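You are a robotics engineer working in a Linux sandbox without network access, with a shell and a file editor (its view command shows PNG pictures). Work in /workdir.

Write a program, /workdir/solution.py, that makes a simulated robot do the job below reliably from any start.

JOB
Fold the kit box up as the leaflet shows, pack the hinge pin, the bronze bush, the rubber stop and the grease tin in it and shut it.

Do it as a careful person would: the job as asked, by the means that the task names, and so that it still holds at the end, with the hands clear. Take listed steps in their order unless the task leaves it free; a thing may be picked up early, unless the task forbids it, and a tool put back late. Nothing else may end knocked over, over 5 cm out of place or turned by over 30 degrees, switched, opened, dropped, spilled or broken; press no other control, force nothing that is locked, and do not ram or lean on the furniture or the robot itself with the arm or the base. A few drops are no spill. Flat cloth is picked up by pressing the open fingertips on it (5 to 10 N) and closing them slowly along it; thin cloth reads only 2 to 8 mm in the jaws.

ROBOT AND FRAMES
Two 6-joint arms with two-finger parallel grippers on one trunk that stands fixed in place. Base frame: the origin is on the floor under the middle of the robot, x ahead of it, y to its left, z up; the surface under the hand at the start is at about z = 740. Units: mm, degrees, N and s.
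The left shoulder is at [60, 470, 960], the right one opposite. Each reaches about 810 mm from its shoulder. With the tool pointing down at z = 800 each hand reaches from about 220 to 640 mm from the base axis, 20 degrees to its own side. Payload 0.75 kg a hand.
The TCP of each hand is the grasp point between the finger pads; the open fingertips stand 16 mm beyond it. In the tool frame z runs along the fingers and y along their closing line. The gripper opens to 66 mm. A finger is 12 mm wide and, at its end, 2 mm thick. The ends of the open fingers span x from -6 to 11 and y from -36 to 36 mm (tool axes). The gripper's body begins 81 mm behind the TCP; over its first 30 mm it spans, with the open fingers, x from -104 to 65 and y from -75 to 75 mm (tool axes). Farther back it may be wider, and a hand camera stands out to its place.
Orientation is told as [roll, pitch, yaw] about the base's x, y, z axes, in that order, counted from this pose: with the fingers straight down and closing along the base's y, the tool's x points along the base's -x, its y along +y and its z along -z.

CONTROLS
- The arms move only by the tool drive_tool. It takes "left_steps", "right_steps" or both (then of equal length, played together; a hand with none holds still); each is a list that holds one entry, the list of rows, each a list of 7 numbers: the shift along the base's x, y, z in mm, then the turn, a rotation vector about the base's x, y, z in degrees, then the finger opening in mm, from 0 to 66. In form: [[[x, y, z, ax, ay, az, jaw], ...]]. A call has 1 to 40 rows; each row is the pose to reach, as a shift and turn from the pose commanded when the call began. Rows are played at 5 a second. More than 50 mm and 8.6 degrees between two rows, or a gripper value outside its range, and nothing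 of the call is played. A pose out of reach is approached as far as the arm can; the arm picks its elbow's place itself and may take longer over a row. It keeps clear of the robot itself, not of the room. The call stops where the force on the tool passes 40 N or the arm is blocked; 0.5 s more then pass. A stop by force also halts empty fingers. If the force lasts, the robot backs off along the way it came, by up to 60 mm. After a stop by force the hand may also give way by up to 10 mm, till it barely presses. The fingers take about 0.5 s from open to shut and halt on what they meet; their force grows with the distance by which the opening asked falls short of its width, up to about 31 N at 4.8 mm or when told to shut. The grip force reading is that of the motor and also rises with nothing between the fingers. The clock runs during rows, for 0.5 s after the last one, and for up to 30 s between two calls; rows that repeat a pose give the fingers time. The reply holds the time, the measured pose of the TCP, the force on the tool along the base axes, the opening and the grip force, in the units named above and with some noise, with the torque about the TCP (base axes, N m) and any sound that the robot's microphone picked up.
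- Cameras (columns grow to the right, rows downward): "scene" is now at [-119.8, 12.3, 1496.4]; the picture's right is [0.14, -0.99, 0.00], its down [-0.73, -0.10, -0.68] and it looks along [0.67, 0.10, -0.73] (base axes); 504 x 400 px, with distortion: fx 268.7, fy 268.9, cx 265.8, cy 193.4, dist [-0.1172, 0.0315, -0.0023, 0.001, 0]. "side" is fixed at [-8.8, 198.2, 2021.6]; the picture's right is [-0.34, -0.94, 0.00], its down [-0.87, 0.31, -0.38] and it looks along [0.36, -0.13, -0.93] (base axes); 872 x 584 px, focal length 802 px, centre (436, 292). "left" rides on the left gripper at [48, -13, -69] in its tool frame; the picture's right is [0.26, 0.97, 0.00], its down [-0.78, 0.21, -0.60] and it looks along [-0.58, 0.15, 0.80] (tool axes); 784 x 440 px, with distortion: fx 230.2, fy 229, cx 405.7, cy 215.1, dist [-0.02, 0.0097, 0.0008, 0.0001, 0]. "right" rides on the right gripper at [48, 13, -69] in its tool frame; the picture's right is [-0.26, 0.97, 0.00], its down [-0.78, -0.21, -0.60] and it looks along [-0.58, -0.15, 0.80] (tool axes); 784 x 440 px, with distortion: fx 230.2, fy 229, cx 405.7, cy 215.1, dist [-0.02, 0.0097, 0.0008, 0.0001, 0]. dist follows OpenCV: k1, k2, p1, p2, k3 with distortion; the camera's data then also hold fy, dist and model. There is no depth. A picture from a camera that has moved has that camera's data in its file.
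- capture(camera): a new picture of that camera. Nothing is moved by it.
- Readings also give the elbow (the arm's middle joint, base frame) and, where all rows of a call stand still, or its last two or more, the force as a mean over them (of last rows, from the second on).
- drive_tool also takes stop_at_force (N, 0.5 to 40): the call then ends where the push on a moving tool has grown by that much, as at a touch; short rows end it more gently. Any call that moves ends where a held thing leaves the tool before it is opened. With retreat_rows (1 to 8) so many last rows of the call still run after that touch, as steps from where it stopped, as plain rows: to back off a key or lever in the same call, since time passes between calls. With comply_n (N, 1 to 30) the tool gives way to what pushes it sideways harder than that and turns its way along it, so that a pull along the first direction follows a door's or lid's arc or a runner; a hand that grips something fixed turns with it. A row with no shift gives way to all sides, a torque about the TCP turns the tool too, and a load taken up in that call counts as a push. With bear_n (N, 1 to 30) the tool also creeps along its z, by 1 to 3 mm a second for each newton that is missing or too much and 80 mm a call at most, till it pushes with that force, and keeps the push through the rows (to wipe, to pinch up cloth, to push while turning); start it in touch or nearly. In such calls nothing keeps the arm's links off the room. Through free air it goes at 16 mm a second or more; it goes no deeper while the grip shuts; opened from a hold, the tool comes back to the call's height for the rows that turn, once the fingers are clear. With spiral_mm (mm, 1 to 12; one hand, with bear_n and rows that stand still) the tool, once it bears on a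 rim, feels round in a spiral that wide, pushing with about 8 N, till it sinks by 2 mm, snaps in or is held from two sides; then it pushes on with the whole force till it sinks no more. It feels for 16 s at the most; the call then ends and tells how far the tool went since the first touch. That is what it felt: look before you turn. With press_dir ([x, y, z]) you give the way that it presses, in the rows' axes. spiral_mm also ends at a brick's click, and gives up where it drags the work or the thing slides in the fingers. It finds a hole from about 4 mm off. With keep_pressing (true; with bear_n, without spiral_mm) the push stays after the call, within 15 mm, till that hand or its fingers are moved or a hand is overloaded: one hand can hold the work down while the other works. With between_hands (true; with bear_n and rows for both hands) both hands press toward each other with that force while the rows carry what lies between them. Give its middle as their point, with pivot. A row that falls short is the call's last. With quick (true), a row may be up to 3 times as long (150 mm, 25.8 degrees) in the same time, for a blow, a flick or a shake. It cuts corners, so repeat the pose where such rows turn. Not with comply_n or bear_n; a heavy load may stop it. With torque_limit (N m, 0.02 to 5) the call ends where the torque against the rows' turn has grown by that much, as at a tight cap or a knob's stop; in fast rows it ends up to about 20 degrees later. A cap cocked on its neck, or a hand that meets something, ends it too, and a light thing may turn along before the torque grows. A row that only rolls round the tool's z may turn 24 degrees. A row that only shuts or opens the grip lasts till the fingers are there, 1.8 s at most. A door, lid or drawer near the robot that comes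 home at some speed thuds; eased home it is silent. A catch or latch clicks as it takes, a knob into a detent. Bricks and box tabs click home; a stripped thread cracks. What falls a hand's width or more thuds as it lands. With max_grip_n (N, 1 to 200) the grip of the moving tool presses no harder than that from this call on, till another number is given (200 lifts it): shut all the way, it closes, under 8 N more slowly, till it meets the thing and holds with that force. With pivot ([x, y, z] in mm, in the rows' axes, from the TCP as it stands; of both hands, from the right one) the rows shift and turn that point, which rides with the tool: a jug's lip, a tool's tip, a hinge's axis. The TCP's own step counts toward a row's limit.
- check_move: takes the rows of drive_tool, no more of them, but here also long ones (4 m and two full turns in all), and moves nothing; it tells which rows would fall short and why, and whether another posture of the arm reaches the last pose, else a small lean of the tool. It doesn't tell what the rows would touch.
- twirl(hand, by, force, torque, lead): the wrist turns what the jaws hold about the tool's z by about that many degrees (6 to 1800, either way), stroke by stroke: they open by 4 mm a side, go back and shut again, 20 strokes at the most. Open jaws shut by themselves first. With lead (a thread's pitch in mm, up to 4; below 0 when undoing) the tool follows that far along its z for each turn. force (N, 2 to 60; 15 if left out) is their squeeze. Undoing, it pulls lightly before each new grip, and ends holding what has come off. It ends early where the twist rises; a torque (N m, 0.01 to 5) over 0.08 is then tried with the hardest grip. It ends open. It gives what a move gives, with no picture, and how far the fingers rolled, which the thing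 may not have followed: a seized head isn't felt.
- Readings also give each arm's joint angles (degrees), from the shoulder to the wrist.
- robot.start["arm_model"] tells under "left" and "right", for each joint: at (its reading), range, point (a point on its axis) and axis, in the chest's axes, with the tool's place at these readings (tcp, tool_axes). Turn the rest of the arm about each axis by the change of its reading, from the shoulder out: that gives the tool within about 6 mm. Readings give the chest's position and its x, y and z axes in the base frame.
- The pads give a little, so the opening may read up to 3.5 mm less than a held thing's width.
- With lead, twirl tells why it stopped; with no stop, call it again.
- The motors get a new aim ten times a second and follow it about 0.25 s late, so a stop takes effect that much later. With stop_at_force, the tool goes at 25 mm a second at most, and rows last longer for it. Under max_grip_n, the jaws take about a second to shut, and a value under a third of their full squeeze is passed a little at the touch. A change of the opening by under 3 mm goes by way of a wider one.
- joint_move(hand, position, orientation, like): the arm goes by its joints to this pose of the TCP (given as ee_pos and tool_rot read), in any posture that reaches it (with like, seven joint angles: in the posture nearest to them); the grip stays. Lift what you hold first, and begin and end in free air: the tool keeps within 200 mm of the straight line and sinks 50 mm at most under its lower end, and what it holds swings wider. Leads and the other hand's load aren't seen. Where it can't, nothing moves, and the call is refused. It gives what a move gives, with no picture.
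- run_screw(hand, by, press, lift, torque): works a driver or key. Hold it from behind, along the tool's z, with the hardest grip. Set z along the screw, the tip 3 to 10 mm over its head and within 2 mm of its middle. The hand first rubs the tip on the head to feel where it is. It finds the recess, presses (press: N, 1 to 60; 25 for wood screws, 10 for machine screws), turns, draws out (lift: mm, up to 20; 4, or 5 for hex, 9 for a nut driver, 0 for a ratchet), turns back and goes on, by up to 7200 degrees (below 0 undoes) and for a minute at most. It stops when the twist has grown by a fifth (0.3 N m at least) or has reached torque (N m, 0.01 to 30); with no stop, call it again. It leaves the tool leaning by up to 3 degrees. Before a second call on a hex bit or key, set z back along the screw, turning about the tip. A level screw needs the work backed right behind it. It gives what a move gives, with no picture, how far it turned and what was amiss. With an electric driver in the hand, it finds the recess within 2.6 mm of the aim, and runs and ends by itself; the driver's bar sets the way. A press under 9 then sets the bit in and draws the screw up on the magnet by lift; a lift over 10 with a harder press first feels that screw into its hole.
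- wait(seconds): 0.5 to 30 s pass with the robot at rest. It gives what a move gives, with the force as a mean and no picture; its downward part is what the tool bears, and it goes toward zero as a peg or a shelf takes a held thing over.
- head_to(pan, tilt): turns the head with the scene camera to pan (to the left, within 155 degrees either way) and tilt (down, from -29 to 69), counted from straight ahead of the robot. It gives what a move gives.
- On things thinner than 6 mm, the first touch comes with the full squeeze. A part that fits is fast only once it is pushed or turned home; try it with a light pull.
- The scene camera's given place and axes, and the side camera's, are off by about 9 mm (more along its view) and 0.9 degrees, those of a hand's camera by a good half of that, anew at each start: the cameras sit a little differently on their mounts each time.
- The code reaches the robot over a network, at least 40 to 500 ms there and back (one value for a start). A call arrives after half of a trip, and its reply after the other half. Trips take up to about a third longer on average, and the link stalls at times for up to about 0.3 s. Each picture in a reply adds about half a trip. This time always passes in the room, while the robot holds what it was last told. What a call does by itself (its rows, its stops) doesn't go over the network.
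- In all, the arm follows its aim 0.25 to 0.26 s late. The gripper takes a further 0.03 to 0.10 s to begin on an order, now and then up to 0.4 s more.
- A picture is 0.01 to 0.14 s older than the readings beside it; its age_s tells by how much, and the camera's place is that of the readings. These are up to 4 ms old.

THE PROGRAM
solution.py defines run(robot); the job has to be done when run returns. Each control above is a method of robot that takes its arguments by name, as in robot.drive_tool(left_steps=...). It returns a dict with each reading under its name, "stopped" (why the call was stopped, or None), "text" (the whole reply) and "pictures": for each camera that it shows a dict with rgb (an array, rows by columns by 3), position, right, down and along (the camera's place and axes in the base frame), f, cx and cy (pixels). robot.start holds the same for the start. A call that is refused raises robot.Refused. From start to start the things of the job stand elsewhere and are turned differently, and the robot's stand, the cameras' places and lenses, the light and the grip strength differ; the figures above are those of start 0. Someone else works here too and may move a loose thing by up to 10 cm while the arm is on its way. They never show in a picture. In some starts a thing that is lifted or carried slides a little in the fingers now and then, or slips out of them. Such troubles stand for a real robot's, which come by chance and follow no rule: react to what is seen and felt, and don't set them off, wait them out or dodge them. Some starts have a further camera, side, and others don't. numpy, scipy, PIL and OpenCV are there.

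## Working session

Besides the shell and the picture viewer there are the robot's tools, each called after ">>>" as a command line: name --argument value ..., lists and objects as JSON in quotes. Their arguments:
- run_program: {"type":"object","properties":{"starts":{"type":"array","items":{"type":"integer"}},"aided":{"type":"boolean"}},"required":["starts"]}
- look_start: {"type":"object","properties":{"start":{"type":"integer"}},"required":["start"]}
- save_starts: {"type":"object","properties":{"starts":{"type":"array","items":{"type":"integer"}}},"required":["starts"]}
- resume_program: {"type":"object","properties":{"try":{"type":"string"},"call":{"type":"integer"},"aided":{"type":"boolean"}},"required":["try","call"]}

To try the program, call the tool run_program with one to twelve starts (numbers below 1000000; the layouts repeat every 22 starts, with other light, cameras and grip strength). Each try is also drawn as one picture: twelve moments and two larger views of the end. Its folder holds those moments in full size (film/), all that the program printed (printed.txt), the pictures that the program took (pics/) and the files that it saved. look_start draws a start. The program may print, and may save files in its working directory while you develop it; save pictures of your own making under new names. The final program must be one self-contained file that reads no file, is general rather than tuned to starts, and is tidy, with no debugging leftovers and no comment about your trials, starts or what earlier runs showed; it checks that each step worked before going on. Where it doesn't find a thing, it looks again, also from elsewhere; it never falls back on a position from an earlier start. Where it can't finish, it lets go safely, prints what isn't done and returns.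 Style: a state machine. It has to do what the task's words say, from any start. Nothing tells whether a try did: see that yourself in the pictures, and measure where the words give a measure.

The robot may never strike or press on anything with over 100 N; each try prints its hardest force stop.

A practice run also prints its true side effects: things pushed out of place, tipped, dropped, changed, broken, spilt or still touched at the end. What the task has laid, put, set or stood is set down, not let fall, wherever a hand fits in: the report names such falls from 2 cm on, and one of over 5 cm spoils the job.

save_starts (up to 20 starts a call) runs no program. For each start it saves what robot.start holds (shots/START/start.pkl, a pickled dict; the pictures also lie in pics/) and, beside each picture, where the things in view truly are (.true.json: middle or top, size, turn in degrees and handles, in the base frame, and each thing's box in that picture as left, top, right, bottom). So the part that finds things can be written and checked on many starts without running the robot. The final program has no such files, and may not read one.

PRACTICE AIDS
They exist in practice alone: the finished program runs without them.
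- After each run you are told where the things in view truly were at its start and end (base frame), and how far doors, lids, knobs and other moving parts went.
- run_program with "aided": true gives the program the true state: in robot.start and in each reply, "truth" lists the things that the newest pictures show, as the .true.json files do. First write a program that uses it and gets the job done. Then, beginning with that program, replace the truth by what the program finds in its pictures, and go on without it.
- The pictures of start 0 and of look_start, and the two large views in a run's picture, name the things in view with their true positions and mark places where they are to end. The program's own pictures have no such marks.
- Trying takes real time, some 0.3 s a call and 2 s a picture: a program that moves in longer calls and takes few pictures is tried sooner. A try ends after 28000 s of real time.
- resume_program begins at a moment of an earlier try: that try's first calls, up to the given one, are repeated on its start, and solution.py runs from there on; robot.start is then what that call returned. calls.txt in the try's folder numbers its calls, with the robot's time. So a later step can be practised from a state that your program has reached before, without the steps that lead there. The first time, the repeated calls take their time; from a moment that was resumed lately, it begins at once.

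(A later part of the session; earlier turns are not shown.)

```bash
cd /workdir && sed -n 520,630p src/40_job.py; cat src/50_states.py src/32_track.py
```

```text
            raise Trouble(f"the {part.name} has left the fingers")
        body.load = None
        body.move(arm, [pose.with_jaw(min(66, arm.opening + 12))], rest=2)
        body.move(arm, [arm.eased(arm.goal.shifted(UP * height)) for height in (30, 75)], step=12, rest=0)
        body.move(arm, [arm.goal.with_jaw(66)], rest=2)

    def carry(self, part, target, headings):
        """Picks a part up, sets it down with its middle at `target` and looks whether it lies there."""
        arm, pick, put, width = self.pick_up(part, partial(self.plan_carry, part, target, headings))
        down = grasping(target, *put, width).with_jaw(0)
        self.swing({arm: down.shifted(12 * UP)})
        self.set_down(down)
        part.middle, part.heading = target, part.heading + put[0] - pick[0]
        if not self.spot(part, [self.view(arm)], 0.35, reach=25):
            part.middle = None
            raise Trouble(f"the {part.name} is not where it was set down")

    def workplace_gap(self, points):
        """How far points lie from where the card is to be slid and folded."""
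        here = self.card.state[:3]
        taken = [self.card.moved(here + part * (self.workplace - here)).surface() for part in np.linspace(0.15, 1, 6)]
        taken.append(block((-20, 20), (-215, 340), (0, 0)) @ self.card.moved(self.workplace).axes.T + self.workplace)
        return cKDTree(np.vstack(taken)[:, :2]).query(points[:, :2])[0]

    def in_the_way(self):
        return [part for part in self.loose_parts if self.workplace_gap(part.points()).min() < 12]

    def set_aside(self, part):
        spots = block((370, 540), (300, 450), (TABLE + PART_MIDDLE,) * 2, spacing=15) * vec(1, np.sign(part.middle[1]), 1)
        things = np.vstack([self.part_points(but=part), self.leaflet])
        free = np.minimum(self.workplace_gap(spots), cdist(spots, things).min(1)) - part.length / 2
        spot = spots[np.argmax(np.minimum(free, 40) - np.linalg.norm(spots - part.middle, axis=1) / 20)]
        self.carry(part, spot, range(0, 360, 20))

    def make_room(self):
        self.set_aside(self.in_the_way()[0])

    def fetch_out(self, part):
        """Slides the box away from a part that lies too close to it, and sets the part down farther out."""
        u, v, _ = self.card.local(part.middle)
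        self.slide(self.workplace + self.card.axes @ vec(-45 * np.sign(u), 70 if v < -76 else -90, 0))
        self.watch(())
        self.set_aside(part)

    def pack(self, part):
        target = self.card.at(part.spot[0], part.spot[1] * self.card.hand, 3 + PART_MIDDLE)
        headings = self.card.state[2] + np.arange(0, 360, 180 if part.length > 60 else 20)
        if self.in_box(part.middle) or self.plan_carry(part, target, headings):
            self.carry(part, target, headings)
            part.packed = self.in_box(part.middle)
        else:
            self.fetch_out(part)

    # ------------------------------------------------------------ shutting

    def flap_is_inside(self):
        _, v, height = self.card.local(self.card.point("flap", 0, 308.5))
        return v > -76 and height < 47

    def is_shut(self):
        card = self.card
        return self.flap_is_inside() and card["back"] > 80 and card["back"] + card["lid"] > 176

    def lower_lid(self, back, front):
        """One hand stops the box from sliding; the other stands the back wall up and folds the lid most of the way."""
        arm, helper = self.lid_arm, self.front_arm
        self.come_near({helper: front.pose(12, 38, 55, 0)})
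        self.descend(helper, front.pose(12, 38, 55, 0))
        self.body.move(helper, [front.pose(2, 38, 55, 0)], step=4)
        self.swing({arm: back.pose(200, 170, 70, 66, -1)})
        self.body.go(arm, back.pose(190, 120, 70, 66, -1))
        self.body.move(arm, [back.pose(120, 76, 70, 66, -1)])
        self.body.settle(arm)
        SPY.stance = back  # DEV
        self.body.follow(arm, [lid_push(back, wall, lid, push=(-force, 0)) for wall, lid, force in (
            (47, 5, 0), (58, 8, 1), (70, 12, 1.5), (81, 16, 2), (90, 25, 3), (90, 38, 3), (90, 50, 3), (90, 60, 3), (90, 68, 3))], most=5)
        self.look([helper], [{"back": 90, "lid": 65}])
        self.say("lowered", arm, back)  # DEV

    def tuck_flap(self, back, front):
        arm, helper = self.lid_arm, self.front_arm
        SPY.stance = front  # DEV
        self.body.move(helper, [front.pose(32, 58, 55, 0), front.pose(32, 105, 55, 0), flap_push(front, 68, 25)])
        self.body.settle(helper)
        self.body.follow(helper, [flap_push(front, 68, flap) for flap in (55, 75, 95, 110, 110)], most=9)
        self.say("bent", helper, front)  # DEV
        self.body.play({helper: [flap_push(front, lid, 178 - lid).pushing(helper.goal.push) for lid in (70, 72, 74, 76, 78, 78)],
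                        arm: [lid_push(back, 90, lid).pushing(arm.goal.push) for lid in (70, 72, 74, 76, 78, 81)]})
        self.say("tucked", helper, front)  # DEV
        self.body.move(helper, [front.pose(10, 62, 55, 0), front.pose(10, 100, 45, 0), front.pose(-25, 95, 35, 0)], step=8)
        self.body.move(arm, [lid_push(back, 90, 84, push=(-3, -1))], step=4)

    def shut(self):
        arm, helper = self.lid_arm, self.front_arm
        back, front = (Stance(self.card, panel, 0, -U, 0) for panel in ("back", "front"))
        ajar = self.flap_is_inside()
        if ajar:
            self.come_near({helper: front.pose(-25, 70, 35, 0)})
            self.descend(helper, front.pose(-25, 95, 35, 0))
        else:
            self.lower_lid(back, front)
            self.tuck_flap(back, front)
        self.body.follow(helper, [front.pose(-25, height, 35, 0) for height in (70, 60, 54, 52.5)], only=UP)
        self.body.wait(15)
        self.say("pressed", helper, front)  # DEV
        if not ajar:
            self.body.move(arm, [back.pose(15, 50, 20, 66, 1), back.pose(50, 90, 20, 66, 1)], step=6)
            self.withdraw(arm)
        self.withdraw(helper)


# ---------------------------------------------------------------- the state machine

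State = namedtuple("State", "goal reached act tries needs expected", defaults=((), ()))

PINCHES = {"far side": (-60, -V, 15), "near side": (-15, -V, 15), "inner": (0, -U, 8),
           "far wing": (30, V, 17), "near wing": (15, V, 17), "flap": (0, -U, 17)}
EARS = {"near back ear": ((10, 10), 163, 4, 90), "far back ear": ((-10, 10), 163, 4, 90),
        "near front ear": ((0, 10), 155, 0.5, 78), "far front ear": ((0, 10), 155, 0.5, 78)}


def work_states(job):
    """The states in their order. `needs` are states that must still hold, `expected` the folds that acting may leave."""
    found = State("parts found", lambda: all(part.middle is not None for part in job.parts), job.search, 3)
    placed = State("box within reach", job.in_place, job.bring_to_place, 4)
    ready = (found, State("room made for folding", lambda: not job.in_the_way(), job.make_room, 10), placed)

    def loosened(panel, slack=0):
        *how, least = PINCHES[panel]
        return State(f"{panel} loosened", lambda: job.card[panel] > least - slack, partial(job.loosen, panel, *how), 7,
                     ready, [{panel: least + 4}])

    def side_up(end, spot):
        side = f"{end} side"
        return State(f"{side} up", lambda: job.card[side] > 70, partial(job.overfold, side, -15, 154, spot, 12), 4,
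                     (*ready, loosened(side, 4)), [{side: 82, f"{end} front ear": -30, f"{end} back ear": -30}])

    def ear_in(ear):
        *how, least = EARS[ear]
        return State(f"{ear} in", lambda: job.card[ear] > least, partial(job.fold_ear, ear, *how), 4, ready, [{ear: least + 8}])

    def wing_in(wing, spot):
        return State(f"{wing} in", lambda: job.card[wing] > 89, partial(job.overfold, wing, 20, 160, spot, 10), 4,
                     (*ready, loosened(wing, 4)), [{wing: 97}])

    def packed(part):
        return State(f"{part.name} packed", lambda: part.packed, partial(job.pack, part), 10, (found, placed))

    return [State("card found", lambda: job.card_seen, job.survey, 3),
            *map(loosened, PINCHES),
            side_up("near", (45, 35)), side_up("far", (-40, 35)),
            *map(ear_in, EARS),
            State("front wall locked", lambda: job.locked, job.lock_front, 4, (*ready, loosened("inner", 4)), [FRONT_SPRUNG, RIM_CREASED]),
            wing_in("near wing", (40, 150)), wing_in("far wing", (-30, 150)),
            State("back wall up and flap in", lambda: job.card["back"] > 30 and job.card["flap"] > 38, job.raise_back, 4,
                  (*ready, loosened("flap", 4)), [BACK_RAISED]),
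            *map(packed, job.parts),
            State("lid shut", job.is_shut, job.shut, 4, (placed,), [LID_SHUT, LID_AJAR, LID_SPRUNG])]


class Machine:
    """Goes round check, act and look until the last state's goal is seen; trouble leads by way of letting go."""

    def __init__(self, robot):
        self.job, self.refused = Job(robot), robot.Refused
        self.states, self.tries, self.mishaps = work_states(self.job), Counter(), 0
        self.state = self.states[0]

    def check(self):
        while self.states and self.states[0].reached():
            self.states.pop(0)
        if not self.states:
            return None
        for self.state in (*self.states[0].needs, self.states[0]):
            if not self.state.reached():
                break
            del self.tries[self.state.goal]
        self.tries[self.state.goal] += 1
        return self.act if self.tries[self.state.goal] <= self.state.tries else self.give_up

    def act(self):
        self.state.act()
        return self.look

    def look(self):
        self.job.watch(self.state.expected)
        self.mishaps = 0
        return self.check

    def let_go(self):
        self.job.let_go()
        return self.look

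    def give_up(self):
        print("Not done:", ", ".join(state.goal for state in self.states))

    def run(self):
        phase = self.check
        while phase:
            try:
                phase = phase()
            except (Trouble, self.refused) as trouble:
                print(f"{self.state.goal}: {trouble}")
                note("TROUBLE", str(trouble)[:90])  # DEV
                self.mishaps += 1
                phase = self.let_go if self.mishaps < 5 else self.give_up


def run(robot):
    Machine(robot).run()


# ---------------------------------------------------------------- following the card

EDGE_PARENT = np.array([list(PANELS).index(panel.parent or "floor") for panel in PANELS.values()])[EDGE_OWNER]
Sighting = namedtuple("Sighting", "card evidence sure")


def dot(a, b):
    return (a * b).sum(-1)


def brightness(normals):
    """Logarithm of the light that card facing these ways gets from above."""
    return np.log(np.interp(normals[:, 2], (-1, 0, 1), (0.15, 0.35, 1)))


class Contours:
    """The card's edges that a view should show, each against the table or against lighter or darker card."""

    def __init__(self, view, card):
        points, outward, faces = card.edges()
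        sight, along = unit(points - view.eye), np.cross(faces, outward)
        inside_seen = dot(faces, sight) < 0
        faces = (faces * np.where(inside_seen, 1, -1)[:, None])[np.searchsorted(EDGE_OWNER, np.arange(len(PANELS)))]
        beside = unit(np.cross(along, sight))
        beside *= np.sign(dot(beside, outward))[:, None]
        beyond = card.hits(view.eye, np.vstack([points + by * beside for by in (-3, 1, 5)]))
        inner, close, outer = np.where(np.isfinite(beyond).any(0), beyond.argmin(0), -1).reshape(3, -1)
        face, cut, behind = brightness(faces[inner]), brightness(outward) - 0.3, brightness(faces[outer])
        far_rim = (dot(outward, sight) < 0) & ((outer < 0) | (np.abs(cut - behind) > np.abs(cut - face)))
        ridge = EDGE_CREASED & (outer == EDGE_PARENT)
        points = points + HALF * np.select([ridge[:, None], EDGE_CREASED[:, None], far_rim[:, None]],
                                           [faces[inner] + faces[outer], 1.3 * beside, -faces[inner]], faces[inner])
        pixels, normals = view.across(points, along, beside)
        shown = ((inner == EDGE_OWNER) | (EDGE_CREASED & (inner == EDGE_PARENT))) & (close == outer)
        shown &= (outer < 0) | ((np.abs(face - behind) > 0.4) & np.where(ridge, ~inside_seen, beyond.min(0)[-len(points):] > 0))
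        shown &= view.shows(pixels)
        self.view, self.owner, self.points = view, EDGE_OWNER[shown], points[shown]
        self.pixels, self.normals = pixels[shown], normals[shown]
        self.sense = np.where(outer < 0, 0, np.sign(face - behind))[shown, None]
        shadowed = (outer >= 0) & (outward[:, 2] < -0.7)
        spacing = np.linalg.norm(view.project(points + 4 * along) - pixels, axis=1)
        self.weight = (np.minimum(1, spacing / 3) * np.where(shadowed, 0.3, 1))[shown]

    def profiles(self, offsets, apart):
        """Across each edge: the contrast between samples `apart` places apart, and a value that falls at the edge."""
        line = self.pixels[:, None] + self.normals[:, None] * offsets[:, None]
        tan, light = sample(self.view.tan, line), sample(self.view.light, line) + 10
        inside, outside = light[:, :-apart], light[:, apart:]
        against_table = tan[:, :-apart] / inside - tan[:, apart:] / np.maximum(inside, outside)
        return np.where(self.sense, self.sense * np.log(inside / outside), against_table), np.where(self.sense, self.sense * light, tan)

    def support(self):
        """From 0 to 1, how plainly the picture shows each edge."""
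        return np.clip(self.profiles(vec(-2.5, -1.2, 2.5, 1.2), 2)[0] / vec(0.4, 0.3), 0, 1).mean(1)

    def offsets(self, reach):
        """Pixels from each edge to where the picture has it, and the weight of that find."""
        offsets = np.arange(-reach - 2, reach + 2.1, 0.5)
        contrast, value = self.profiles(offsets, 8)
        found, strength = peaks(value[:, 3:-5] - value[:, 5:-3], offsets[4:-4], (contrast > 0.2) / (1 + (offsets[4:-4] / reach) ** 2))
        return found, self.weight * (strength > 2)


def evidence(views, card, expected=0.45):
    """For each view and panel, by how much the support for its edges exceeds what is `expected`."""
    return np.array([np.bincount(contours.owner, contours.weight * (contours.support() - expected), len(PANELS))
                     for contours in (Contours(view, card) for view in views)])


def refine(views, card, reaches):
    """Fits the card's place, its free creases and slightly also the cameras to the edges found within `reaches` mm."""
    size, start = len(card.state), card.state.copy()
    doubt = np.r_[15, 15, 3, [4 if card.is_free(crease) else 1e-6 for crease in CREASES], np.concatenate([view.doubt for view in views])]
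    for reach in reaches:
        slopes, found, weights, spans = [], [], [], []
        for index, view in enumerate(views):
            contours = Contours(view, card)
            span = max(2, round(reach * view.picture["f"] / np.linalg.norm(card.at(0, 0, 0) - view.eye)))
            per_mm, per_nudge = view.slopes(contours.points, contours.normals)
            slope = np.zeros((len(per_mm), len(doubt)))
            slope[:, :size] = dot(card.motions(contours.points, contours.owner), per_mm).T
            slope[:, size + 6 * index:][:, :6] = per_nudge
            for column, values in zip((slopes, found, weights, spans), (slope, *contours.offsets(span), [span] * len(slope))):
                column.append(values)
        slope, found, weight, span = map(np.concatenate, (slopes, found, weights, spans))
        moved, step = np.concatenate([card.state - start] + [view.nudged for view in views]), np.zeros(len(doubt))
        for scale in (1, 0.5, 0.3, 0.3):
            weighted = slope.T * weight / (1 + ((found - slope @ step) / (scale * span)) ** 2) ** 2
            step = np.linalg.solve(weighted @ slope + np.diag(doubt ** -2), weighted @ found - moved / doubt ** 2)
        card.state += step[:size] * (doubt[:size] > 1)
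        for view, nudge in zip(views, step[size:].reshape(-1, 6)):
            view.nudge(nudge)


def scan(views, card, crease):
    """The card with this crease at the angle that the views bear out best."""
    angles = np.r_[card[crease], -64 if "ear" in crease else 0:125:4.0]
    options = [card.folded({crease: angle}) for angle in angles]
    options = options[:1] + [option for option in options[1:] if option.edges()[0][:, 2].min() > TABLE - 2]
    return max(options, key=lambda option: evidence(views, option).sum() - min(4, abs(option[crease] - card[crease]) / 5))


def track(views, guess):
    """The card as the views show it, starting from a guess."""
    card = guess.folded()
    for view in views:
        view.nudge(-view.nudged)
    refine(views, card, (16, 8, 4, 2))
    for _ in range(2):
        fitted = card.state
        for index, crease in enumerate(CREASES, 1):
            if guess.is_free(crease) and np.minimum(evidence(views, card, 0.7)[:, index], 0).sum() < -2:
                card = scan(views, card, crease)
        if (card.state == fitted).all():
            break
        refine(views, card, (4, 2))
    return Sighting(card, evidence(views, card).sum(), evidence(views, card, 0.75).sum() > 0)
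```

```bash
cd /workdir && cat src/20_card.py src/22_parts.py exp/faults.py exp/t12.py exp/data.py
```

```text
# ---------------------------------------------------------------- the card

HALF = 1.5


def mirrored(half):
    return half + [(-u, v) for u, v in half[::-1]]


def panel_table():
    """Name: (parent, a point of the crease, way from the crease into the panel, outline).

    Flat-card coordinates: u away from the robot, v toward the lid, from the floor's middle."""
    table = {
        "floor": (None, (0, 0), (0, 1), mirrored([(91.5, -76.5), (91.5, 76.5)])),
        "front": ("floor", (0, -76.5), (0, -1), mirrored([(93, -125.5), (93, -76.5)])),
        "rim": ("front", (0, -125.5), (0, -1), mirrored([(89, -132.5), (89, -125.5)])),
        "inner": ("rim", (0, -132.5), (0, -1), mirrored([(86.5, -178), (89, -132.5)])),
        "back": ("floor", (0, 76.5), (0, 1), mirrored([(91.5, 76.5), (91.5, 125.5)])),
        "lid": ("back", (0, 125.5), (0, 1), mirrored([(88, 125.5), (88, 268.5)])),
        "flap": ("lid", (0, 268.5), (0, 1), mirrored([(83, 268.5), (71, 308.5)])),
    }
    for name, s in (("near", -1), ("far", 1)):
        for part, parent, crease, way, outline in (
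                ("side", "floor", (91.5, 0), (1, 0), [(91.5, -73), (141, -73), (141, 73), (91.5, 73)]),
                ("front ear", name + " side", (117, -73), (0, -1),
                 [(95, -133), (129.5, -133), (139.5, -114), (139.5, -73), (95, -73)]),
                ("back ear", name + " side", (117, 73), (0, 1),
                 [(95, 73), (139.5, 73), (139.5, 110), (129.5, 129), (95, 129)]),
                ("wing", "lid", (87, 197), (1, 0),
                 [(87, 131.3), (100, 135.3), (110, 144.5), (119, 158.5), (128.3, 176), (128.3, 246.3), (87, 261.3)])):
            table[f"{name} {part}"] = (parent, (s * crease[0], crease[1]), (s * way[0], way[1]),
                                       [(s * u, v) for u, v in outline][::s])
    return table


class Panel:
    """One stiff piece of the card, with points along its cut edges."""

    def __init__(self, name, parent, crease, way, outline):
        self.name, self.parent = name, parent
        self.crease, self.way = vec(*crease, 0), vec(*way, 0)
        self.axis = np.cross(self.way, UP)
        self.corners = np.array([(u, v, 0.0) for u, v in outline])
        self.sides = np.roll(self.corners, -1, 0) - self.corners
        self.normals = np.cross(unit(self.sides), UP)
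        self.depth, self.width = np.ptp(self.corners @ self.way), np.ptp(self.corners @ self.axis)
        grid = block(*zip(self.corners.min(0), self.corners.max(0)), spacing=12)[::2]
        self.grid = np.vstack([self.corners, grid[self.covers(grid, 0.1)]])

    def covers(self, points, margin=0.0):
        return (points @ self.normals.T - (self.corners * self.normals).sum(1)).max(-1) < margin

    def border(self, spacing):
        points, normals = [], []
        for corner, side, normal in zip(self.corners, self.sides, self.normals):
            length = np.linalg.norm(side)
            for along in np.arange(3, length - 2, spacing):
                points.append(corner + side * along / length)
                normals.append(normal)
        points, normals = np.array(points), np.array(normals)
        if self.name == "inner":
            points[(normals[:, 1] < -0.9) & (np.abs(np.abs(points[:, 0]) - 50.5) < 17), 1] -= 3
        return points, normals


PANELS = {name: Panel(name, *row) for name, row in panel_table().items()}
CREASES = [name for name in PANELS if name != "floor"]


def card_edges(spacing=4):
    """Points on all panel borders: their panel, place, outward normal and whether they lie on a crease."""
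    owner, points, normals, creased = [], [], [], []
    for index, panel in enumerate(PANELS.values()):
        at, out = panel.border(spacing)
        shared = np.zeros(len(at), bool)
        for child in PANELS.values():
            if child.parent == panel.name:
                shared |= child.covers(at + 0.5 * out)
        at, out = at[~shared], out[~shared]
        owner += [index] * len(at)
        points.append(at)
        normals.append(out)
        creased.append((out @ panel.way < -0.99) & (panel.parent is not None))
    return np.array(owner), np.vstack(points), np.vstack(normals), np.concatenate(creased)


EDGE_OWNER, EDGE_POINTS, EDGE_NORMALS, EDGE_CREASED = card_edges()


class Card:
    """Where the card lies and how far each crease is folded.

    `hand` is -1 with the lid to the right; `fixed` names the creases that the tabs hold."""

    def __init__(self, x, y, yaw, hand):
        self.state = np.r_[x, y, yaw, np.zeros(len(CREASES))]
        self.hand, self.fixed = hand, ()

    def __getitem__(self, crease):
        return self.state[3 + CREASES.index(crease)]

    def __setitem__(self, crease, angle):
        self.state[3 + CREASES.index(crease)] = angle

    def is_free(self, crease):
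        """Whether a crease can move: it has been folded and is not held."""
        return self[crease] != 0 and crease not in self.fixed

    def folded(self, angles=()):
        """A copy with some creases at other angles."""
        other = Card(0, 0, 0, self.hand)
        other.state, other.fixed = self.state.copy(), self.fixed
        for crease in set(angles) - set(self.fixed):
            other[crease] = angles[crease]
        return other

    def moved(self, place):
        other = self.folded()
        other.state[:3] = place
        return other

    @property
    def axes(self):
        return turn(UP * self.state[2]) * vec(1, self.hand, 1)

    def at(self, u, v, height):
        """Base-frame place of a point given from the floor's middle and above the table."""
        return vec(*self.state[:2], TABLE) + self.axes @ vec(u, v, height)

    def local(self, point):
        return (point - self.at(0, 0, 0)) @ self.axes

    def frames(self):
        """For each panel the (matrix, shift) that takes its flat coordinates to the base frame."""
        frames = {"floor": (self.axes, self.at(0, 0, HALF))}
        for name, angle in zip(CREASES, self.state[3:]):
            panel = PANELS[name]
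            matrix, shift = frames[panel.parent]
            fold = turn(panel.axis * angle)
            frames[name] = (matrix @ fold, shift + matrix @ (panel.crease - fold @ panel.crease))
        return frames

    def point(self, name, u, v, lift=0.0):
        matrix, shift = self.frames()[name]
        return matrix @ vec(u, v, lift) + shift

    def edges(self):
        """Edge points, their outward normals and their panels' face normals in the base frame."""
        matrices, shifts = (np.array(x)[EDGE_OWNER] for x in zip(*self.frames().values()))
        return (np.einsum("nij,nj->ni", matrices, EDGE_POINTS) + shifts,
                np.einsum("nij,nj->ni", matrices, EDGE_NORMALS), matrices[:, :, 2])

    def surface(self):
        return np.vstack([PANELS[name].grid @ matrix.T + shift for name, (matrix, shift) in self.frames().items()])

    def hits(self, eye, points, margin=0.0):
        """Per panel and point: how far beyond the point the sight line meets that panel (inf if not)."""
        rays = points - eye
        distance = np.linalg.norm(rays, axis=1)
        beyond = []
        for name, (matrix, shift) in self.frames().items():
            origin, way = (eye - shift) @ matrix, rays @ matrix
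            reach = -origin[2] / (way[:, 2] + 1e-9)
            met = PANELS[name].covers(origin + reach[:, None] * way, margin) & (reach > 0)
            beyond.append(np.where(met, (reach - 1) * distance, np.inf))
        return np.array(beyond)

    def motions(self, points, owner):
        """How the points move per unit of each state variable."""
        moves = np.zeros((len(self.state), len(points), 3))
        moves[0, :, 0] = moves[1, :, 1] = 1
        moves[2] = np.cross(UP, points - self.at(0, 0, 0)) * RAD
        frames = self.frames()
        for index, name in enumerate(PANELS):
            mine = owner == index
            while name != "floor":
                panel, (matrix, shift) = PANELS[name], frames[name]
                moves[3 + CREASES.index(name), mine] = self.hand * RAD * np.cross(
                    matrix @ panel.axis, points[mine] - matrix @ panel.crease - shift)
                name = panel.parent
        return moves


# ---------------------------------------------------------------- the parts

PART_MIDDLE = 10.0


def ring(radius, height):
    return np.array([(radius * cos(angle), radius * sin(angle), height) for angle in range(0, 360, 20)])


class Part:
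    """A thing to pack.

    `tone` is a measure of colour that is higher on the `patch` of the part than around it.
    `spot` is its place in the box: ahead of and to the left of the floor's middle."""

    def __init__(self, name, length, width, patch, tone, spot):
        self.name, self.length, self.width, self.patch, self.tone, self.spot = name, length, width, patch, tone, spot
        self.middle, self.heading, self.packed = None, 0.0, False

    def points(self):
        box = block((-self.length / 2, self.length / 2), (-self.width / 2, self.width / 2), (-8, 12), spacing=8)
        if self.length == self.width:
            box = box[np.hypot(box[:, 0], box[:, 1]) < self.width / 2 + 2]
        return box @ turn(UP * self.heading).T + self.middle

    def holds(self):
        """The headings across which the fingers can take it, each with the width they meet."""
        if self.length == self.width:
            return [(heading, self.width) for heading in range(0, 360, 20)]
        return [(self.heading + by, width) for by, width in zip((0, 90, 180, 270), (self.width, self.length) * 2) if width < 56]


def warmth(red, blue):
    return 3 * np.maximum(red - 1.4 * blue, 0)


def kit_parts():
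    """The tones take red and blue as multiples of the table's."""
    return [Part("hinge pin", 84, 18, block((-38, 38), (-4.5, 4.5), (4, 4)),
                 lambda red, blue: 1.5 * np.log(np.maximum(blue - warmth(red, blue), 0.85)), (-24, -29)),
            Part("bronze bush", 34, 34, np.vstack([ring(17, -8), ring(12.5, 10)]),
                 lambda red, blue: 1.5 * np.clip((red - blue) / (red + blue + 0.15), 0.1, 1), (50, -30)),
            Part("rubber stop", 52, 34, block((-25, 25), (-16, 16), (-10, 10)),
                 lambda red, blue: -1.3 * np.log(np.clip(red + warmth(red, blue), 0.3, 1)), (-30, 23)),
            Part("grease tin", 46, 46, ring(20.5, 10),
                 lambda red, blue: np.log(np.maximum(blue - warmth(red, blue), 0.95)), (40, 23))]
UNTIL = None; MOST = 3
LAYOUTS = {0: [475.0, -29.0], 1: [339.0, 95.0], 2: [383.0, -41.0], 3: [437.0, 65.0], 4: [443.0, -93.0], 5: [471.0, 140.0], 6: [396.0, 7.0], 7: [432.0, -84.0], 8: [477.0, -65.0], 9: [332.0, -7.0], 10: [398.0, -78.0], 11: [471.0, -76.0], 12: [411.0, -54.0], 13: [455.0, -109.0], 14: [472.0, -21.0], 15: [444.0, -2.0], 16: [433.0, 60.0], 17: [422.0, -96.0], 18: [461.0, -161.0], 19: [421.0, -23.0], 20: [443.0, -7.0], 21: [458.0, -141.0]}
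_play, _say0 = Body.play, Job.say
def pending():
    if "faults" not in SPY.__dict__:
        c = SPY.first_place; SPY.faults = list(FAULTS.get(min(LAYOUTS, key=lambda k: np.hypot(*(np.array(LAYOUTS[k]) - c))), ()))
    return SPY.faults
_fe = frame_error
def frame_error(j):
    SPY.first_place = true_card(SPY.true, j.card).state[:2]; SPY.job = j; _fe(j)
def _faulty_say(j, tag, arm, stance):
    _say0(j, tag, arm, stance)
    if tag.split()[0] in pending(): pending().remove(tag.split()[0]); raise Trouble("injected at " + tag)
def _faulty_play(b, tracks, **kw):
    if b.load and SPY.job.locked:
        arm = b.load.arm; tr = tracks[arm]; z = np.array([p.tip[2] - TABLE for p in tr])
        for f in pending():
            if f.split("@")[0] in b.load.part.name.split() and z.max() > 55:
                pending().remove(f); high = np.nonzero(z > 55)[0]
                i = dict(top=z.argmax(), box=high[-1], climb=high[0])[f.split("@")[1]]
                _play(b, {arm: tr[:i + 1]}); _play(b, {arm: [tr[i].with_jaw(66)] * 3}); _play(b, {arm: [tr[i]] * 4})
                raise Trouble(f"injected {f} {SPY.job.card.local(tr[i].tip)}")
    return _play(b, tracks, **kw)
Body.play, Job.say = _faulty_play, _faulty_say
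from data import *
for d in sys.argv[1:]:
    L=looks(load(d)); err=scene_error(L)
    k=max(k for k in L if L[k][0]['tag']=='lish0'); c=card_of(L[k][0]).folded(FRONT_LOCKED); vs=views_of(L[k],err); out=[]
    for b,l in ((87.6,94),(88,91),(87,88),(85,86),(84,82),(83,78)):
        g=c.folded(dict(back=b,lid=l,flap=87)); g.fixed=CREASES; r=track(vs,g); out.append((round(r[1]),int(r[2])))
        if l==94: g=r.card; g.fixed=tuple(HELD_BY_TABS); f=track(vs,g)
    print(d,out,'free',round(f[1]),[f"{n}={f.card[n]:.0f}" for n in ('front','back','lid','flap')])
import pickle, glob, numpy as np, cv2, sys
sys.path.insert(0,'/workdir')
from lib import *
def load(d):
    log = pickle.load(open(f"/workdir/runs/{d}/log.pkl","rb"))
    files = sorted(glob.glob(f"/workdir/runs/{d}/pics/*.png"), key=lambda f:(int(f.split('/')[-1].split('_')[0])))
    files = files[len(files)-len(log):]
    for e,f in zip(log,files):
        assert f.endswith(e['camera']+'.png'),(f,e['camera'])
        e['file']=f
    return log
def pic(e): return dict(e['data'], rgb=cv2.imread(e['file'])[...,::-1].copy())
def arm_of(e,name):
    a=Arm.__new__(Arm); a.name=name; a.side=1 if name=='left' else -1; a.shoulder=vec(60,470*a.side,960)
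    a.joints,a.opening,a.errors,a.mount_error,a.mount=e['arms'][name]; return a
def looks(log):
    out={}
    for e in log: out.setdefault(e['look'],[]).append(e)
    return out
if __name__=='__main__':
    for k,es in looks(load(sys.argv[1])).items(): print(k,es[0]['tag'],''.join(e['camera'][0] for e in es),end=' | ')
class J: pass
def truth_of(es, guess):
    fresh={}
    for e in es: fresh.update(e['true'])
    j=J(); j.frame_error=es[0]['frame_error']; c=true_card(fresh,guess); c.state[:3]=to_own(j,*c.state[:3])
    known=set().union(*[e['angles'] for e in es]); return c,known
def card_of(e):
    c=Card(0,0,0,e['hand']); c.state[:]=e['state']; return c
def scene_error(L):
    if 'scene_error' in L[max(L)][0]: return L[max(L)][0]['scene_error']
    v=View(pic(L[0][0])); assert fit_flat(v,card_of(L[1][0]),vec(14,9,14,1,1,1),(5,3,2,2)) is not None; return v.nudged
def views_of(es,err):
    out=[]
    for e in es:
        arms={n:arm_of(e,n) for n in ('left','right')}
        if e['camera']=='scene': v=View(pic(e)); v.nudge(err); v.nudged=np.zeros(6); v.doubt=vec(.7,.7,.7,.01,.01,.01)
        else: v=hand_view(arms[e['camera']],pic(e)); v.doubt=vec(1,1,1,.2,.2,.2)
        v.mask(arms.values()); out.append(v)
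    return out
def draw(views,card,S=2):
    row=[]
    for v in views:
        c=Contours(v,card); sup=c.support(); scene=v.light.shape[1]<600
        x0,y0,k=(166,140,3) if scene else (100,0,1)
        im=v.picture['rgb'][...,::-1].copy(); im[v.robot>0,0]=120
        im=cv2.resize(im[y0:y0+360//k,x0:x0+600//k],None,fx=k*S,fy=k*S,interpolation=cv2.INTER_CUBIC)
        for p,s,n in zip(c.pixels,sup,c.sense[:,0]):
            cv2.circle(im,tuple(int(x) for x in ((p-(x0,y0)+.5)*k*S-.5).round()),1,(0,0,255) if s<.45 else (255,255,0) if n else (0,255,0),-1)
        row.append(im if scene else im[::-1,::-1])
    return np.hstack(row+[row[0]*0]*(3-len(row)))
def job_at(d, name):
    """An offline Job as it was at a mark."""
    import base64
    log=load(d); n,s=pickle.load(open(f'/workdir/runs/{d}/marks.pkl','rb'))[name]
    class R: Refused=KeyError; start=pickle.load(open('/workdir/shots/0/start.pkl','rb'))
    spy=Spy(R()); j=Job(spy); restore(j,base64.b64encode(pickle.dumps((name,n,s))))
    if j.leaflet is None: j.leaflet=find_leaflet(views_of([log[0]],j.scene_error)[0])
    return j
```

```bash
cd /workdir && cat exp/dev.py sm.sh nt.sh; cat src/35_moves.py
```

```text
import pickle, time, traceback
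np.set_printoptions(suppress=True, linewidth=220, precision=1)
_NOTES = []
def note(*a):
    _NOTES.append(" ".join(f"{x:.1f}" if isinstance(x, float) else str(x) for x in a))
    if globals().get("OFFLINE"): print(_NOTES[-1])
class Spy:
    def __init__(s, robot):
        s._r = robot; s.start = robot.start; s.Refused = robot.Refused; s.log = []; s.true = {}; s.n = 0; s.calls = []; s.abort = True; s.marks = {}; s.t = 0; s._eat(robot.start)
        global SPY; SPY = s
        if globals().get("RESUME"):
            dummy = dict(position=np.zeros(3), right=vec(1, 0, 0), down=vec(0, 1, 0), along=UP)
            s.start = dict(s.start if "left_ee_pos" in s.start else robot.wait(seconds=0.5), pictures=dict(left=dummy, right=dummy))
    def _eat(s, r):
        s.fresh = {t["name"]: t for t in r.get("truth") or []}; s.true.update(s.fresh)
    def __getattr__(s, k):
        def f(**kw):
            r = getattr(s._r, k)(**kw); s.n += 1; s._eat(r); s.last = r; s.t = r.get('t', s.t)
            if k != "check_move":
                for l in r["text"].split("\n"):
                    if not l.startswith(("t:", "left_", "right_", "chest", "head", "taken", "stops so far", "left joints allow", "right joints allow")): note("  . " * ("left the tool" in l) + f"!{s.n}:", l.replace("; the commanded pose is now the measured one", "")[:160])
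            return r
        return f
    def angles(s, hand=1):
        out = {}
        for n, t in s.fresh.items():
            if "now" in t:
                n = n[8:].replace("left", "near" if hand > 0 else "far").replace("right", "far" if hand > 0 else "near").replace("lid wing", "wing").replace("lid flap", "flap").replace("wall top", "rim").replace(" wall", "")
                out[n] = t["now"]
        return out
    def tell(s, hand=1):
        b = s.fresh.get("kit box", {})
        return f"#{s.n} box {b.get('centre')} {b.get('yaw')} tilt {b.get('tilt')} " + " ".join(f"{k}={v:.0f}" for k, v in sorted(s.angles(hand).items()) if abs(v) > 1.5)
    def shot(s, j, camera, picture):
        c = j.card
        if not s.log or s.log[-1]["n"] != s.n - 1: s.looks = s.__dict__.get("looks", -1) + 1; s.batch = {}
        s.batch.update(s.fresh)
        s.log.append(dict(camera=camera, data={k: v for k, v in picture.items() if k != "rgb"}, n=s.n, true=dict(s.fresh), angles=s.angles(c.hand if c else 1), state=None if c is None else c.state.copy(), hand=c and c.hand, tag=s.__dict__.get("tag"), look=s.__dict__.get("looks", 0), frame_error=j.__dict__.get("frame_error"), scene_error=j.scene_error,
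                          arms={a.name: (a.joints, a.opening, a.errors, a.mount_error, a.mount) for a in j.body.arms}))
    def save(s):
        pickle.dump(s.log, open("log.pkl", "wb")); pickle.dump(s.calls, open("calls.pkl", "wb")); open("notes.txt", "w").write("\n".join(_NOTES) + "\n")
def vet(arm, poses, other=None):
    return f"room {min(arm.room(p) for p in poses):.0f} q {arm.solve(poses[0]).round()} plinth {min(gap_to_plinth(p) for p in poses):.0f} table {min(hand_points(p)[1][:,2].min()-TABLE for p in poses):.0f}" + (f" hand {min(gap_between(p, other) for p in poses):.0f}" if other else "")
def mark(job, name):
    """Saves the job's state so that a later try can resume here."""
    def plain(o):
        if isinstance(o, Arm): return ("Arm", o.name)
        if isinstance(o, list): return ("list", [plain(v) for v in o])
        if isinstance(o, Part): return ("Part", (o.name, o.middle, o.heading, o.packed))
        if isinstance(o, (Pose, Card)): return (type(o).__name__, dict(o.__dict__))
        if isinstance(o, dict): return ("dict", {k: plain(v) for k, v in o.items()})
        return ("", o)
    state = dict(job={k: plain(v) for k, v in job.__dict__.items() if k not in ("robot", "body")},
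                 **{a.name: {k: plain(v) for k, v in a.__dict__.items()} for a in job.body.arms})
    SPY.marks[name] = (SPY.n, pickle.dumps(state)); SPY.tag = name
    pickle.dump(SPY.marks, open("marks.pkl", "wb"))
def restore(job, blob=None):
    blob = blob or globals().get("RESUME")
    if not blob: return None
    import base64
    name, SPY.n, state = pickle.loads(base64.b64decode(blob)); state = pickle.loads(state)
    def rich(o):
        kind, v = o
        if kind == "Arm": return getattr(job.body, v)
        if kind == "Part":
            p = next(p for p in job.parts if p.name == v[0]); p.middle, p.heading, p.packed = (*v[1:], False)[:3]; return p
        if kind == "list": return [rich(x) for x in v]
        if kind == "dict": return {k: rich(x) for k, x in v.items()}
        if kind:
            x = globals()[kind].__new__(globals()[kind]); x.__dict__.update(v); return x
        return v
    for o, key in ((job, "job"), (job.body.left, "left"), (job.body.right, "right")):
        o.__dict__.update({k: rich(v) for k, v in state[key].items()})
    return name
def _say(j, tag, arm, stance):
    note(f"{tag} {stance.place(arm.pose, -1).round()} j{arm.opening:.0f} m{(arm.miss() @ j.card.axes).round()}", SPY.tell(j.card.hand, True))
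Job.say = _say
def _brief(j, arm, st):
    o, i = st.place(arm.pose, 1), st.place(arm.pose, -1)
    return f"|{o[0] - st.panel.depth:+.0f} {i[0]:.0f} dh{o[1] - i[1]:.1f} F{arm.force[2]:.0f} "
Job.brief = _brief
def _trace(s, arm):
    st = s.__dict__.get("stance")
    if st and st.panel.name in s.traced: note(f"  . {st.place(arm.pose, 1).round()} j{arm.opening:.0f} m{(arm.miss() @ st.card.axes).round()} p{(arm.goal.push @ st.card.axes).round()}", s.tell(st.card.hand, True))
Spy.traced = ()
Spy.trace = _trace
def _tell(s, hand=1, changes=False):
    b = s.fresh.get("kit box"); a = s.angles(hand); old = s.__dict__.setdefault("told", {})
    show = {k: v for k, v in a.items() if abs(v - (old.get(k, 0) if changes else 0)) > 1.5}; old.update(show if changes else a)
    short = lambda k: "".join(w[0] for w in k.split()) if " " in k else k
    return f"#{s.n} " + (f"box {b['centre'][0]:.0f},{b['centre'][1]:.0f},{b['yaw']:.0f} " + (f"TILT {b['tilt']} " if b['tilt'] else "") if b else "") + " ".join(f"{short(k)}={v:.0f}" for k, v in sorted(show.items()))
Spy.tell = _tell
CENTRES = {"floor": (0, 0), "front": (0, -101), "rim": (0, -129), "inner": (0, -156.5), "back": (0, 101), "lid": (0, 197), "flap": (0, 288.5)}
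for _n, _s in (("near", -1), ("far", 1)): CENTRES.update({_n + " side": (116.2 * _s, 0), _n + " front ear": (116.3 * _s, -103), _n + " back ear": (116.3 * _s, 101), _n + " wing": (105 * _s, 201)})
def true_card(fresh, guess):
    from scipy.optimize import least_squares
    c = guess.folded(); seen = {}
    for n, t in fresh.items():
        if "now" in t or n == "kit box":
            n = n[8:].replace("left", "near" if c.hand > 0 else "far").replace("right", "far" if c.hand > 0 else "near").replace("lid wing", "wing").replace("lid flap", "flap").replace("wall top", "rim").replace(" wall", "") or "floor"
            if "ear" not in n and "wing" not in n: seen[n] = t["centre"]
            if n != "floor": c[n] = t["now"]
    def res(x):
        c.state[:3] = x; f = c.frames()
        return np.concatenate([(f[n][0] @ vec(*CENTRES[n], 0) + f[n][1] - p)[:2] for n, p in seen.items()] + [(x - guess.state[:3]) * 1e-3])
    res(least_squares(res, guess.state[:3]).x); return c
def to_own(j, x, y, yaw):
    dx, dy, dyaw = j.frame_error
    return np.r_[(turn(UP * dyaw) @ vec(x, y, 0))[:2] + (dx, dy), yaw + dyaw]
def true_parts(j, parts):
    for p in parts:
        t = SPY.true.get(p.name)
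        if t:
            x, y, p.heading = to_own(j, *t["centre"][:2], t["yaw"]); p.middle = vec(x, y, t["centre"][2])
def frame_error(j):
    c = true_card(SPY.true, j.card); dyaw = j.card.state[2] - c.state[2]
    j.frame_error = (*(j.card.state[:2] - (turn(UP * dyaw) @ vec(*c.state[:2], 0))[:2]), dyaw)
def _compare(s, j, sightings):
    s.fresh = s.batch; c = true_card(s.batch, j.card); d = j.card.state[:3] - to_own(j, *c.state[:3])
    bad = " ".join(f"{n}:{j.card[n]:.0f}/{c[n]:.0f}" for n in CREASES if abs(j.card[n] - c[n]) > 6)
    if bad or np.abs(d).max() > 2.5 or not any(x.sure for x in sightings): note("SEE", s.looks, d, [(round(x.evidence), int(x.sure)) for x in sightings], bad)
def _compare_part(s, j, p, score):
    t = s.true.get(p.name)
    if t and (p.middle is None or np.linalg.norm(p.middle[:2] - to_own(j, *t["centre"][:2], 0)[:2]) > 13): note("PART", s.looks, p.name, f"{score:.2f}", p.middle, t["centre"])
Spy.compare = _compare; Spy.compare_part = _compare_part
def short(goal): return "".join(w[:2] for w in goal.split()[:3])
def own(j):
    old = SPY.__dict__.setdefault("owned", {}); show = {k: j.card[k] for k in CREASES if abs(j.card[k] - old.get(k, 0)) > 2.5}; old.update(show)
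    return ",".join(f"{x:.0f}" for x in j.card.state[:3]) + " " + " ".join(f"{''.join(w[0] for w in k.split()) if ' ' in k else k}={v:.0f}" for k, v in show.items())
class Practice(Machine):
    def act(m):
        k = short(m.state.goal); i = sum(x[:-1] == k for x in SPY.marks)
        m.job.left_states = len(m.states); mark(m.job, k + str(min(i, 9))); m.at = SPY.n
        if k == UNTIL or (m.state.tries in (3, 4) and m.state.needs and m.tries[m.state.goal] > MOST): note("STOP at", SPY.tag); return None
        return super().act()
    def look(m):
        r = super().look(); note(f"== {SPY.tag}@{m.at}", own(m.job)); SPY.save(); return r
    def give_up(m): note("GAVE UP", m.state.goal)
def run(robot):
    m = Practice(Spy(robot)); j = m.job; t0 = time.time()
    try:
        if restore(j): m.states = m.states[-j.left_states:]; j.body.wait(0.5); j.leaflet = find_leaflet(j.view())
        m.run(); j.left_states = 1; mark(j, "end0"); j.body.wait(10); j.picture("scene")
        note("END", "DONE" * (not m.states), f"t={SPY.t:.0f} real={time.time() - t0:.0f}", SPY.tell(j.card.hand))
    except Exception: note(traceback.format_exc(limit=-3)[-400:])
    finally: SPY.save()
#!/bin/bash
# short summary of the last run: state marks, troubles, end
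./nt.sh "$@" | awk '/^####/{printf "\n%s\n",$0; next} /^== /{m=$2; sub(/@.*/,"",m); if (m ~ /lo[0-9]$/ && m !~ /frwa/) printf "%s(%s) ",m,$NF; else if (m !~ /0$/ || m ~ /^(ro|bo|pa)/) printf "%s ",m; next} /^(TROUBLE|GAVE|STOP|END|Traceback| *File|[A-Za-z]*Error|PART)/{printf "\n%s\n",substr($0,1,150)} /^!/{ if ($0 !~ /click, click/) printf "\n%s\n",substr($0,1,120)}' | grep -v '^$'
#!/bin/bash
# ./nt.sh [-v] [pattern of run dirs]: notes of the last run
cd /workdir; skip='^  \. '; [ "$1" = -v ] && { skip='^xxxx'; shift; }
n=${1:-$(ls runs | tail -1 | cut -c1-3)}; for d in runs/${n}*; do echo "#### $d"; grep -vE "$skip|^(cal|left \[|right \[|\[[0-9], [0-9]\])" $d/notes.txt | sed -E "s/ +/ /g; s/\[ /[/g; s/\. / /g; s/\.\]/]/g; s/ #[0-9]+ box/ /; s/-0\b/0/g"; done


# ---------------------------------------------------------------- folding moves

CREASE_TORQUE = 1.0
U, V = vec(1, 0, 0), vec(0, 1, 0)


def ray(degrees):
    return vec(cos(degrees), sin(degrees))


class Stance:
    """Poses of a hand whose fingers close across a crease, told by distance from the crease and height.

    `camera` is the hand camera's side in card coordinates; the fingers point `lean` degrees away from it."""

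    def __init__(self, card, panel, along, camera, lean):
        self.card, self.panel, self.camera, self.lean = card, PANELS[panel], camera, lean
        self.origin, self.outward = self.panel.crease + along * np.abs(self.panel.axis), self.panel.way

    def pose(self, out, height, roll=0, jaw=66, finger=0, along=0, push=(0, 0)):
        """`finger` is 1 to place the outer fingertip, -1 the inner one. A roll above 0 lowers the outer finger."""
        outward, camera = self.card.axes @ self.outward, self.card.axes @ self.camera
        down = -UP * cos(roll) - outward * sin(roll)
        tip = self.card.at(*self.origin) + out * outward + (max(height, 1) + 5 * abs(sin(self.lean))) * UP + along * camera
        return Pose(tip - finger * jaw / 2 * (outward * cos(roll) - UP * sin(roll)),
                    tool_axes(down * cos(self.lean) - camera * sin(self.lean), camera), jaw, push[0] * outward + push[1] * UP)

    def place(self, pose, finger=0):
        """Distance from the crease, height and way along the crease of a fingertip."""
        outward, closing = self.card.axes @ self.outward, pose.axes[:, 1]
        tip = pose.tip + finger * np.sign(closing @ outward) * closing * pose.jaw / 2 - self.card.at(*self.origin)
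        return vec(tip @ outward, tip[2] - 5 * abs(sin(self.lean)), tip @ self.card.axes @ self.camera)


def pressing(card, u, v, heading, tilt, spin):
    """Shut fingers on the card, the hand leaning toward `heading` (0: away from the robot, 90: toward the lid)."""
    frame = turn(UP * heading) @ turn([0, tilt, 0]) @ turn(UP * spin)
    return Pose(card.at(u, v, 4 + 5 * sin(tilt) * abs(cos(spin))), tool_axes(card.axes @ -frame[:, 2], card.axes @ frame[:, 0]), 0)


def grasping(middle, heading, lean, roll, jaw):
    """Fingers on both sides of a part's middle, closing across `heading`, their ends just over what it lies on."""
    frame = turn(UP * heading) @ turn([roll, 0, 0]) @ turn([0, lean, 0])
    height = 4 + 5 * abs(sin(lean)) + jaw / 2 * abs(sin(roll)) - PART_MIDDLE
    return Pose(middle + frame[:, 2] * height / frame[2, 2], tool_axes(-frame[:, 2], frame[:, 0]), jaw)


def fold_path(stance, angles, roll):
    """The outer finger carries the panel's free edge round its crease."""
    panel, poses = stance.panel, []
    for angle in angles:
        bite = np.interp(angle, (25, 80, 110), (12, 15, 11))
        tip = vec(0, HALF) + panel.depth * ray(angle) + HALF * ray(angle - 90) - bite * ray(max(angle, 85 - roll))
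        force = CREASE_TORQUE * panel.width * min(1, (angle - 20) / 90) / (panel.depth - bite)
        poses.append(stance.pose(*tip, roll, 66, 1, push=force * ray(angle + 90)))
    return poses


def ear_path(stance, first, last):
    """The outer fingertip sweeps an ear round its crease, low down, so that the side wall hardly gives way."""
    poses = [stance.pose(np.interp(first, (-45, -15), (58, 44)), 16, 3, 66, 1, np.interp(first, (-45, -15), (29, 36)))]
    for angle in (min(first, -15), -15, 5, 25, 45, 70, 95, 120, 140, last, last):
        out, along = vec(1, 0) + 44 * ray(90 + angle) + (2 + 5 * sin(angle)) * ray(angle)
        pose = stance.pose(out, 16, np.interp(angle, (30, 120), (3, -14)), np.interp(angle, (0, 45, 95, 140), (62, 36, 26, 0)), 1, along)
        poses.append(pose.pushing(-1.2 * stance.card.axes @ (stance.outward * cos(angle) + stance.camera * sin(angle))))
    return poses


def lid_point(back, lid, lever=143):
    return vec(0, HALF) + 49 * ray(back) + lever * ray(back + lid)


def flap_grip(stance, back, lid, flap, pull=0, jaw=0):
    """The fingers clamped on the flap's edge, pulling the lid taut."""
    slope = back + lid + flap
    return stance.pose(*(lid_point(back, lid) + 25 * ray(slope)), 90 - slope, jaw, push=pull * ray(back + lid + 15))


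def flap_approach(stance, back, lid, flap):
    """The fingers scoop the flap off the table, or else come at it edge on, and clamp it."""
    grip = flap_grip(stance, back, lid, max(flap, 54 - back - lid))
    if back + lid < 6:
        return [stance.pose(out, height, 36, jaw, 1) for out, height, jaw in ((240, 3, 50), (221, 3, 50), (210, 14, 25))] + [grip]
    return [grip.shifted(-30 * grip.axes[:, 2]).with_jaw(66), grip.with_jaw(66), grip]


def hoist_path(stance, start):
    """The fingers swing the lid up by its flap till the back wall stands."""
    return [flap_grip(stance, back, 8, flap, 4) for back, flap in ((12, 40), (30, 30), (48, 20), (64, 8), (78, -4), (90, -15))
            if back > min(start, 80)]


def flap_path(stance):
    """They come halfway back down and fold the flap in."""
    return [flap_grip(stance, *row) for row in ((75, 4, 10, 2), (60, 2, 30, 1), (45, 0, 60), (42, 0, 85), (40, 0, 108))]


def lid_push(stance, back, lid, lever=52, push=(0, 0)):
    """The inner fingertip on the lid's back; the outer one is on the back wall once that stands."""
    tip = lid_point(back, lid, lever) + 2 * ray(back + lid - 90)
    span = tip - (2, 36) if back >= 90 else 66 * ray(110)
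    return stance.pose(*tip, np.arctan2(span[1], -span[0]) / RAD, min(66, np.linalg.norm(span)), -1, push=push)


def flap_push(stance, lid, flap, push=(0, 0)):
    """The shut fingers, coming from the front wall's side, on the back of the flap."""
    out, height = lid_point(90, lid) + 25 * ray(90 + lid + flap) + 2.5 * ray(lid + flap)
    return stance.pose(-153 - out, height, 55, 0, push=push)


def roll_pose(stance, front, rim, inner, lever, roll, wall=None, push=(0, 0)):
    """The inner finger on the inner wall, `lever` from its crease; the outer one behind a front wall at `wall` degrees."""
    slope = front + rim + inner
    edge = vec(0, HALF) + 49 * ray(front) + 7 * ray(front + rim) + 45.5 * ray(slope) + HALF * ray(slope - 90)
    tip = edge - (45.5 - lever) * ray(max(slope, 113 - roll))
    jaw = 0 if wall is None else (HALF - (tip - (0, HALF)) @ ray(wall - 90)) / (ray(-roll) @ ray(wall - 90))
    return stance.pose(*tip, roll, jaw, -1, push=push)


def raise_path(stance):
    """The shut fingers get under the inner wall's edge and carry the front wall up."""
    return [stance.pose(112, 2.5, 35, 0), stance.pose(99, 3, 35, 0)] + [
        roll_pose(stance, front, 15, inner, 32, 35, None, (-1.2, lift)) for front, inner, lift in (
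            (0, 13, 2), (3, 37, 2), (18, 49, 1), (42, 49, 0), (62, 45, 0), (77, 40, -1), (88, 36, -1))]


def brake_path(stance):
    """The fingers clamp the inner wall and the rim flat and turn them, so that only the rim's crease can fold."""
    return [stance.pose(*(vec(0, HALF) + 46 * ray(front)), roll, 0, push=(0, -down)) for front, roll, down in (
        (48, 35, 0), (45, 20, 5), (38, 10, 8), (30, 0, 8), (22, -10, 8), (15, -20, 8), (12, -28, 8))]


def roll_path(stance):
    """The outer finger stands the front wall up; the inner one rolls the inner wall over and drags it down."""
    return [stance.pose(*(vec(0, HALF) + 36 * ray(front) + 2 * ray(front - 90)), 35, 66, 1, push=(-inward, 0))
            for front, inward in ((15, 0), (40, 1), (65, 2), (88, 3))] + [
        stance.pose(2, height, roll, jaw, 1, push=(-2, -down)) for height, roll, jaw, down in (
            (36, 35, 38, 2), (33, 25, 36, 5), (29, 15, 33, 6), (21, 7, 32, 4), (15, 0, 27, 2))]


def lock_path(stance):
    """The fingers squeeze the double wall, rock it outward to lift its tabs over the floor and inward to seat them."""
    return [stance.pose(2, height, roll, max(jaw, 9), 1, push=(-1, -down)).with_jaw(jaw) for height, roll, jaw, down in (
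        (11, 0, 26, 2), (10, 4, 18, 2), (10, 8, 0, 2), (10, 12, 0, 2), (10, 0, 0, 3), (10, -6, 0, 6), (10, -12, 0, 6))]
```

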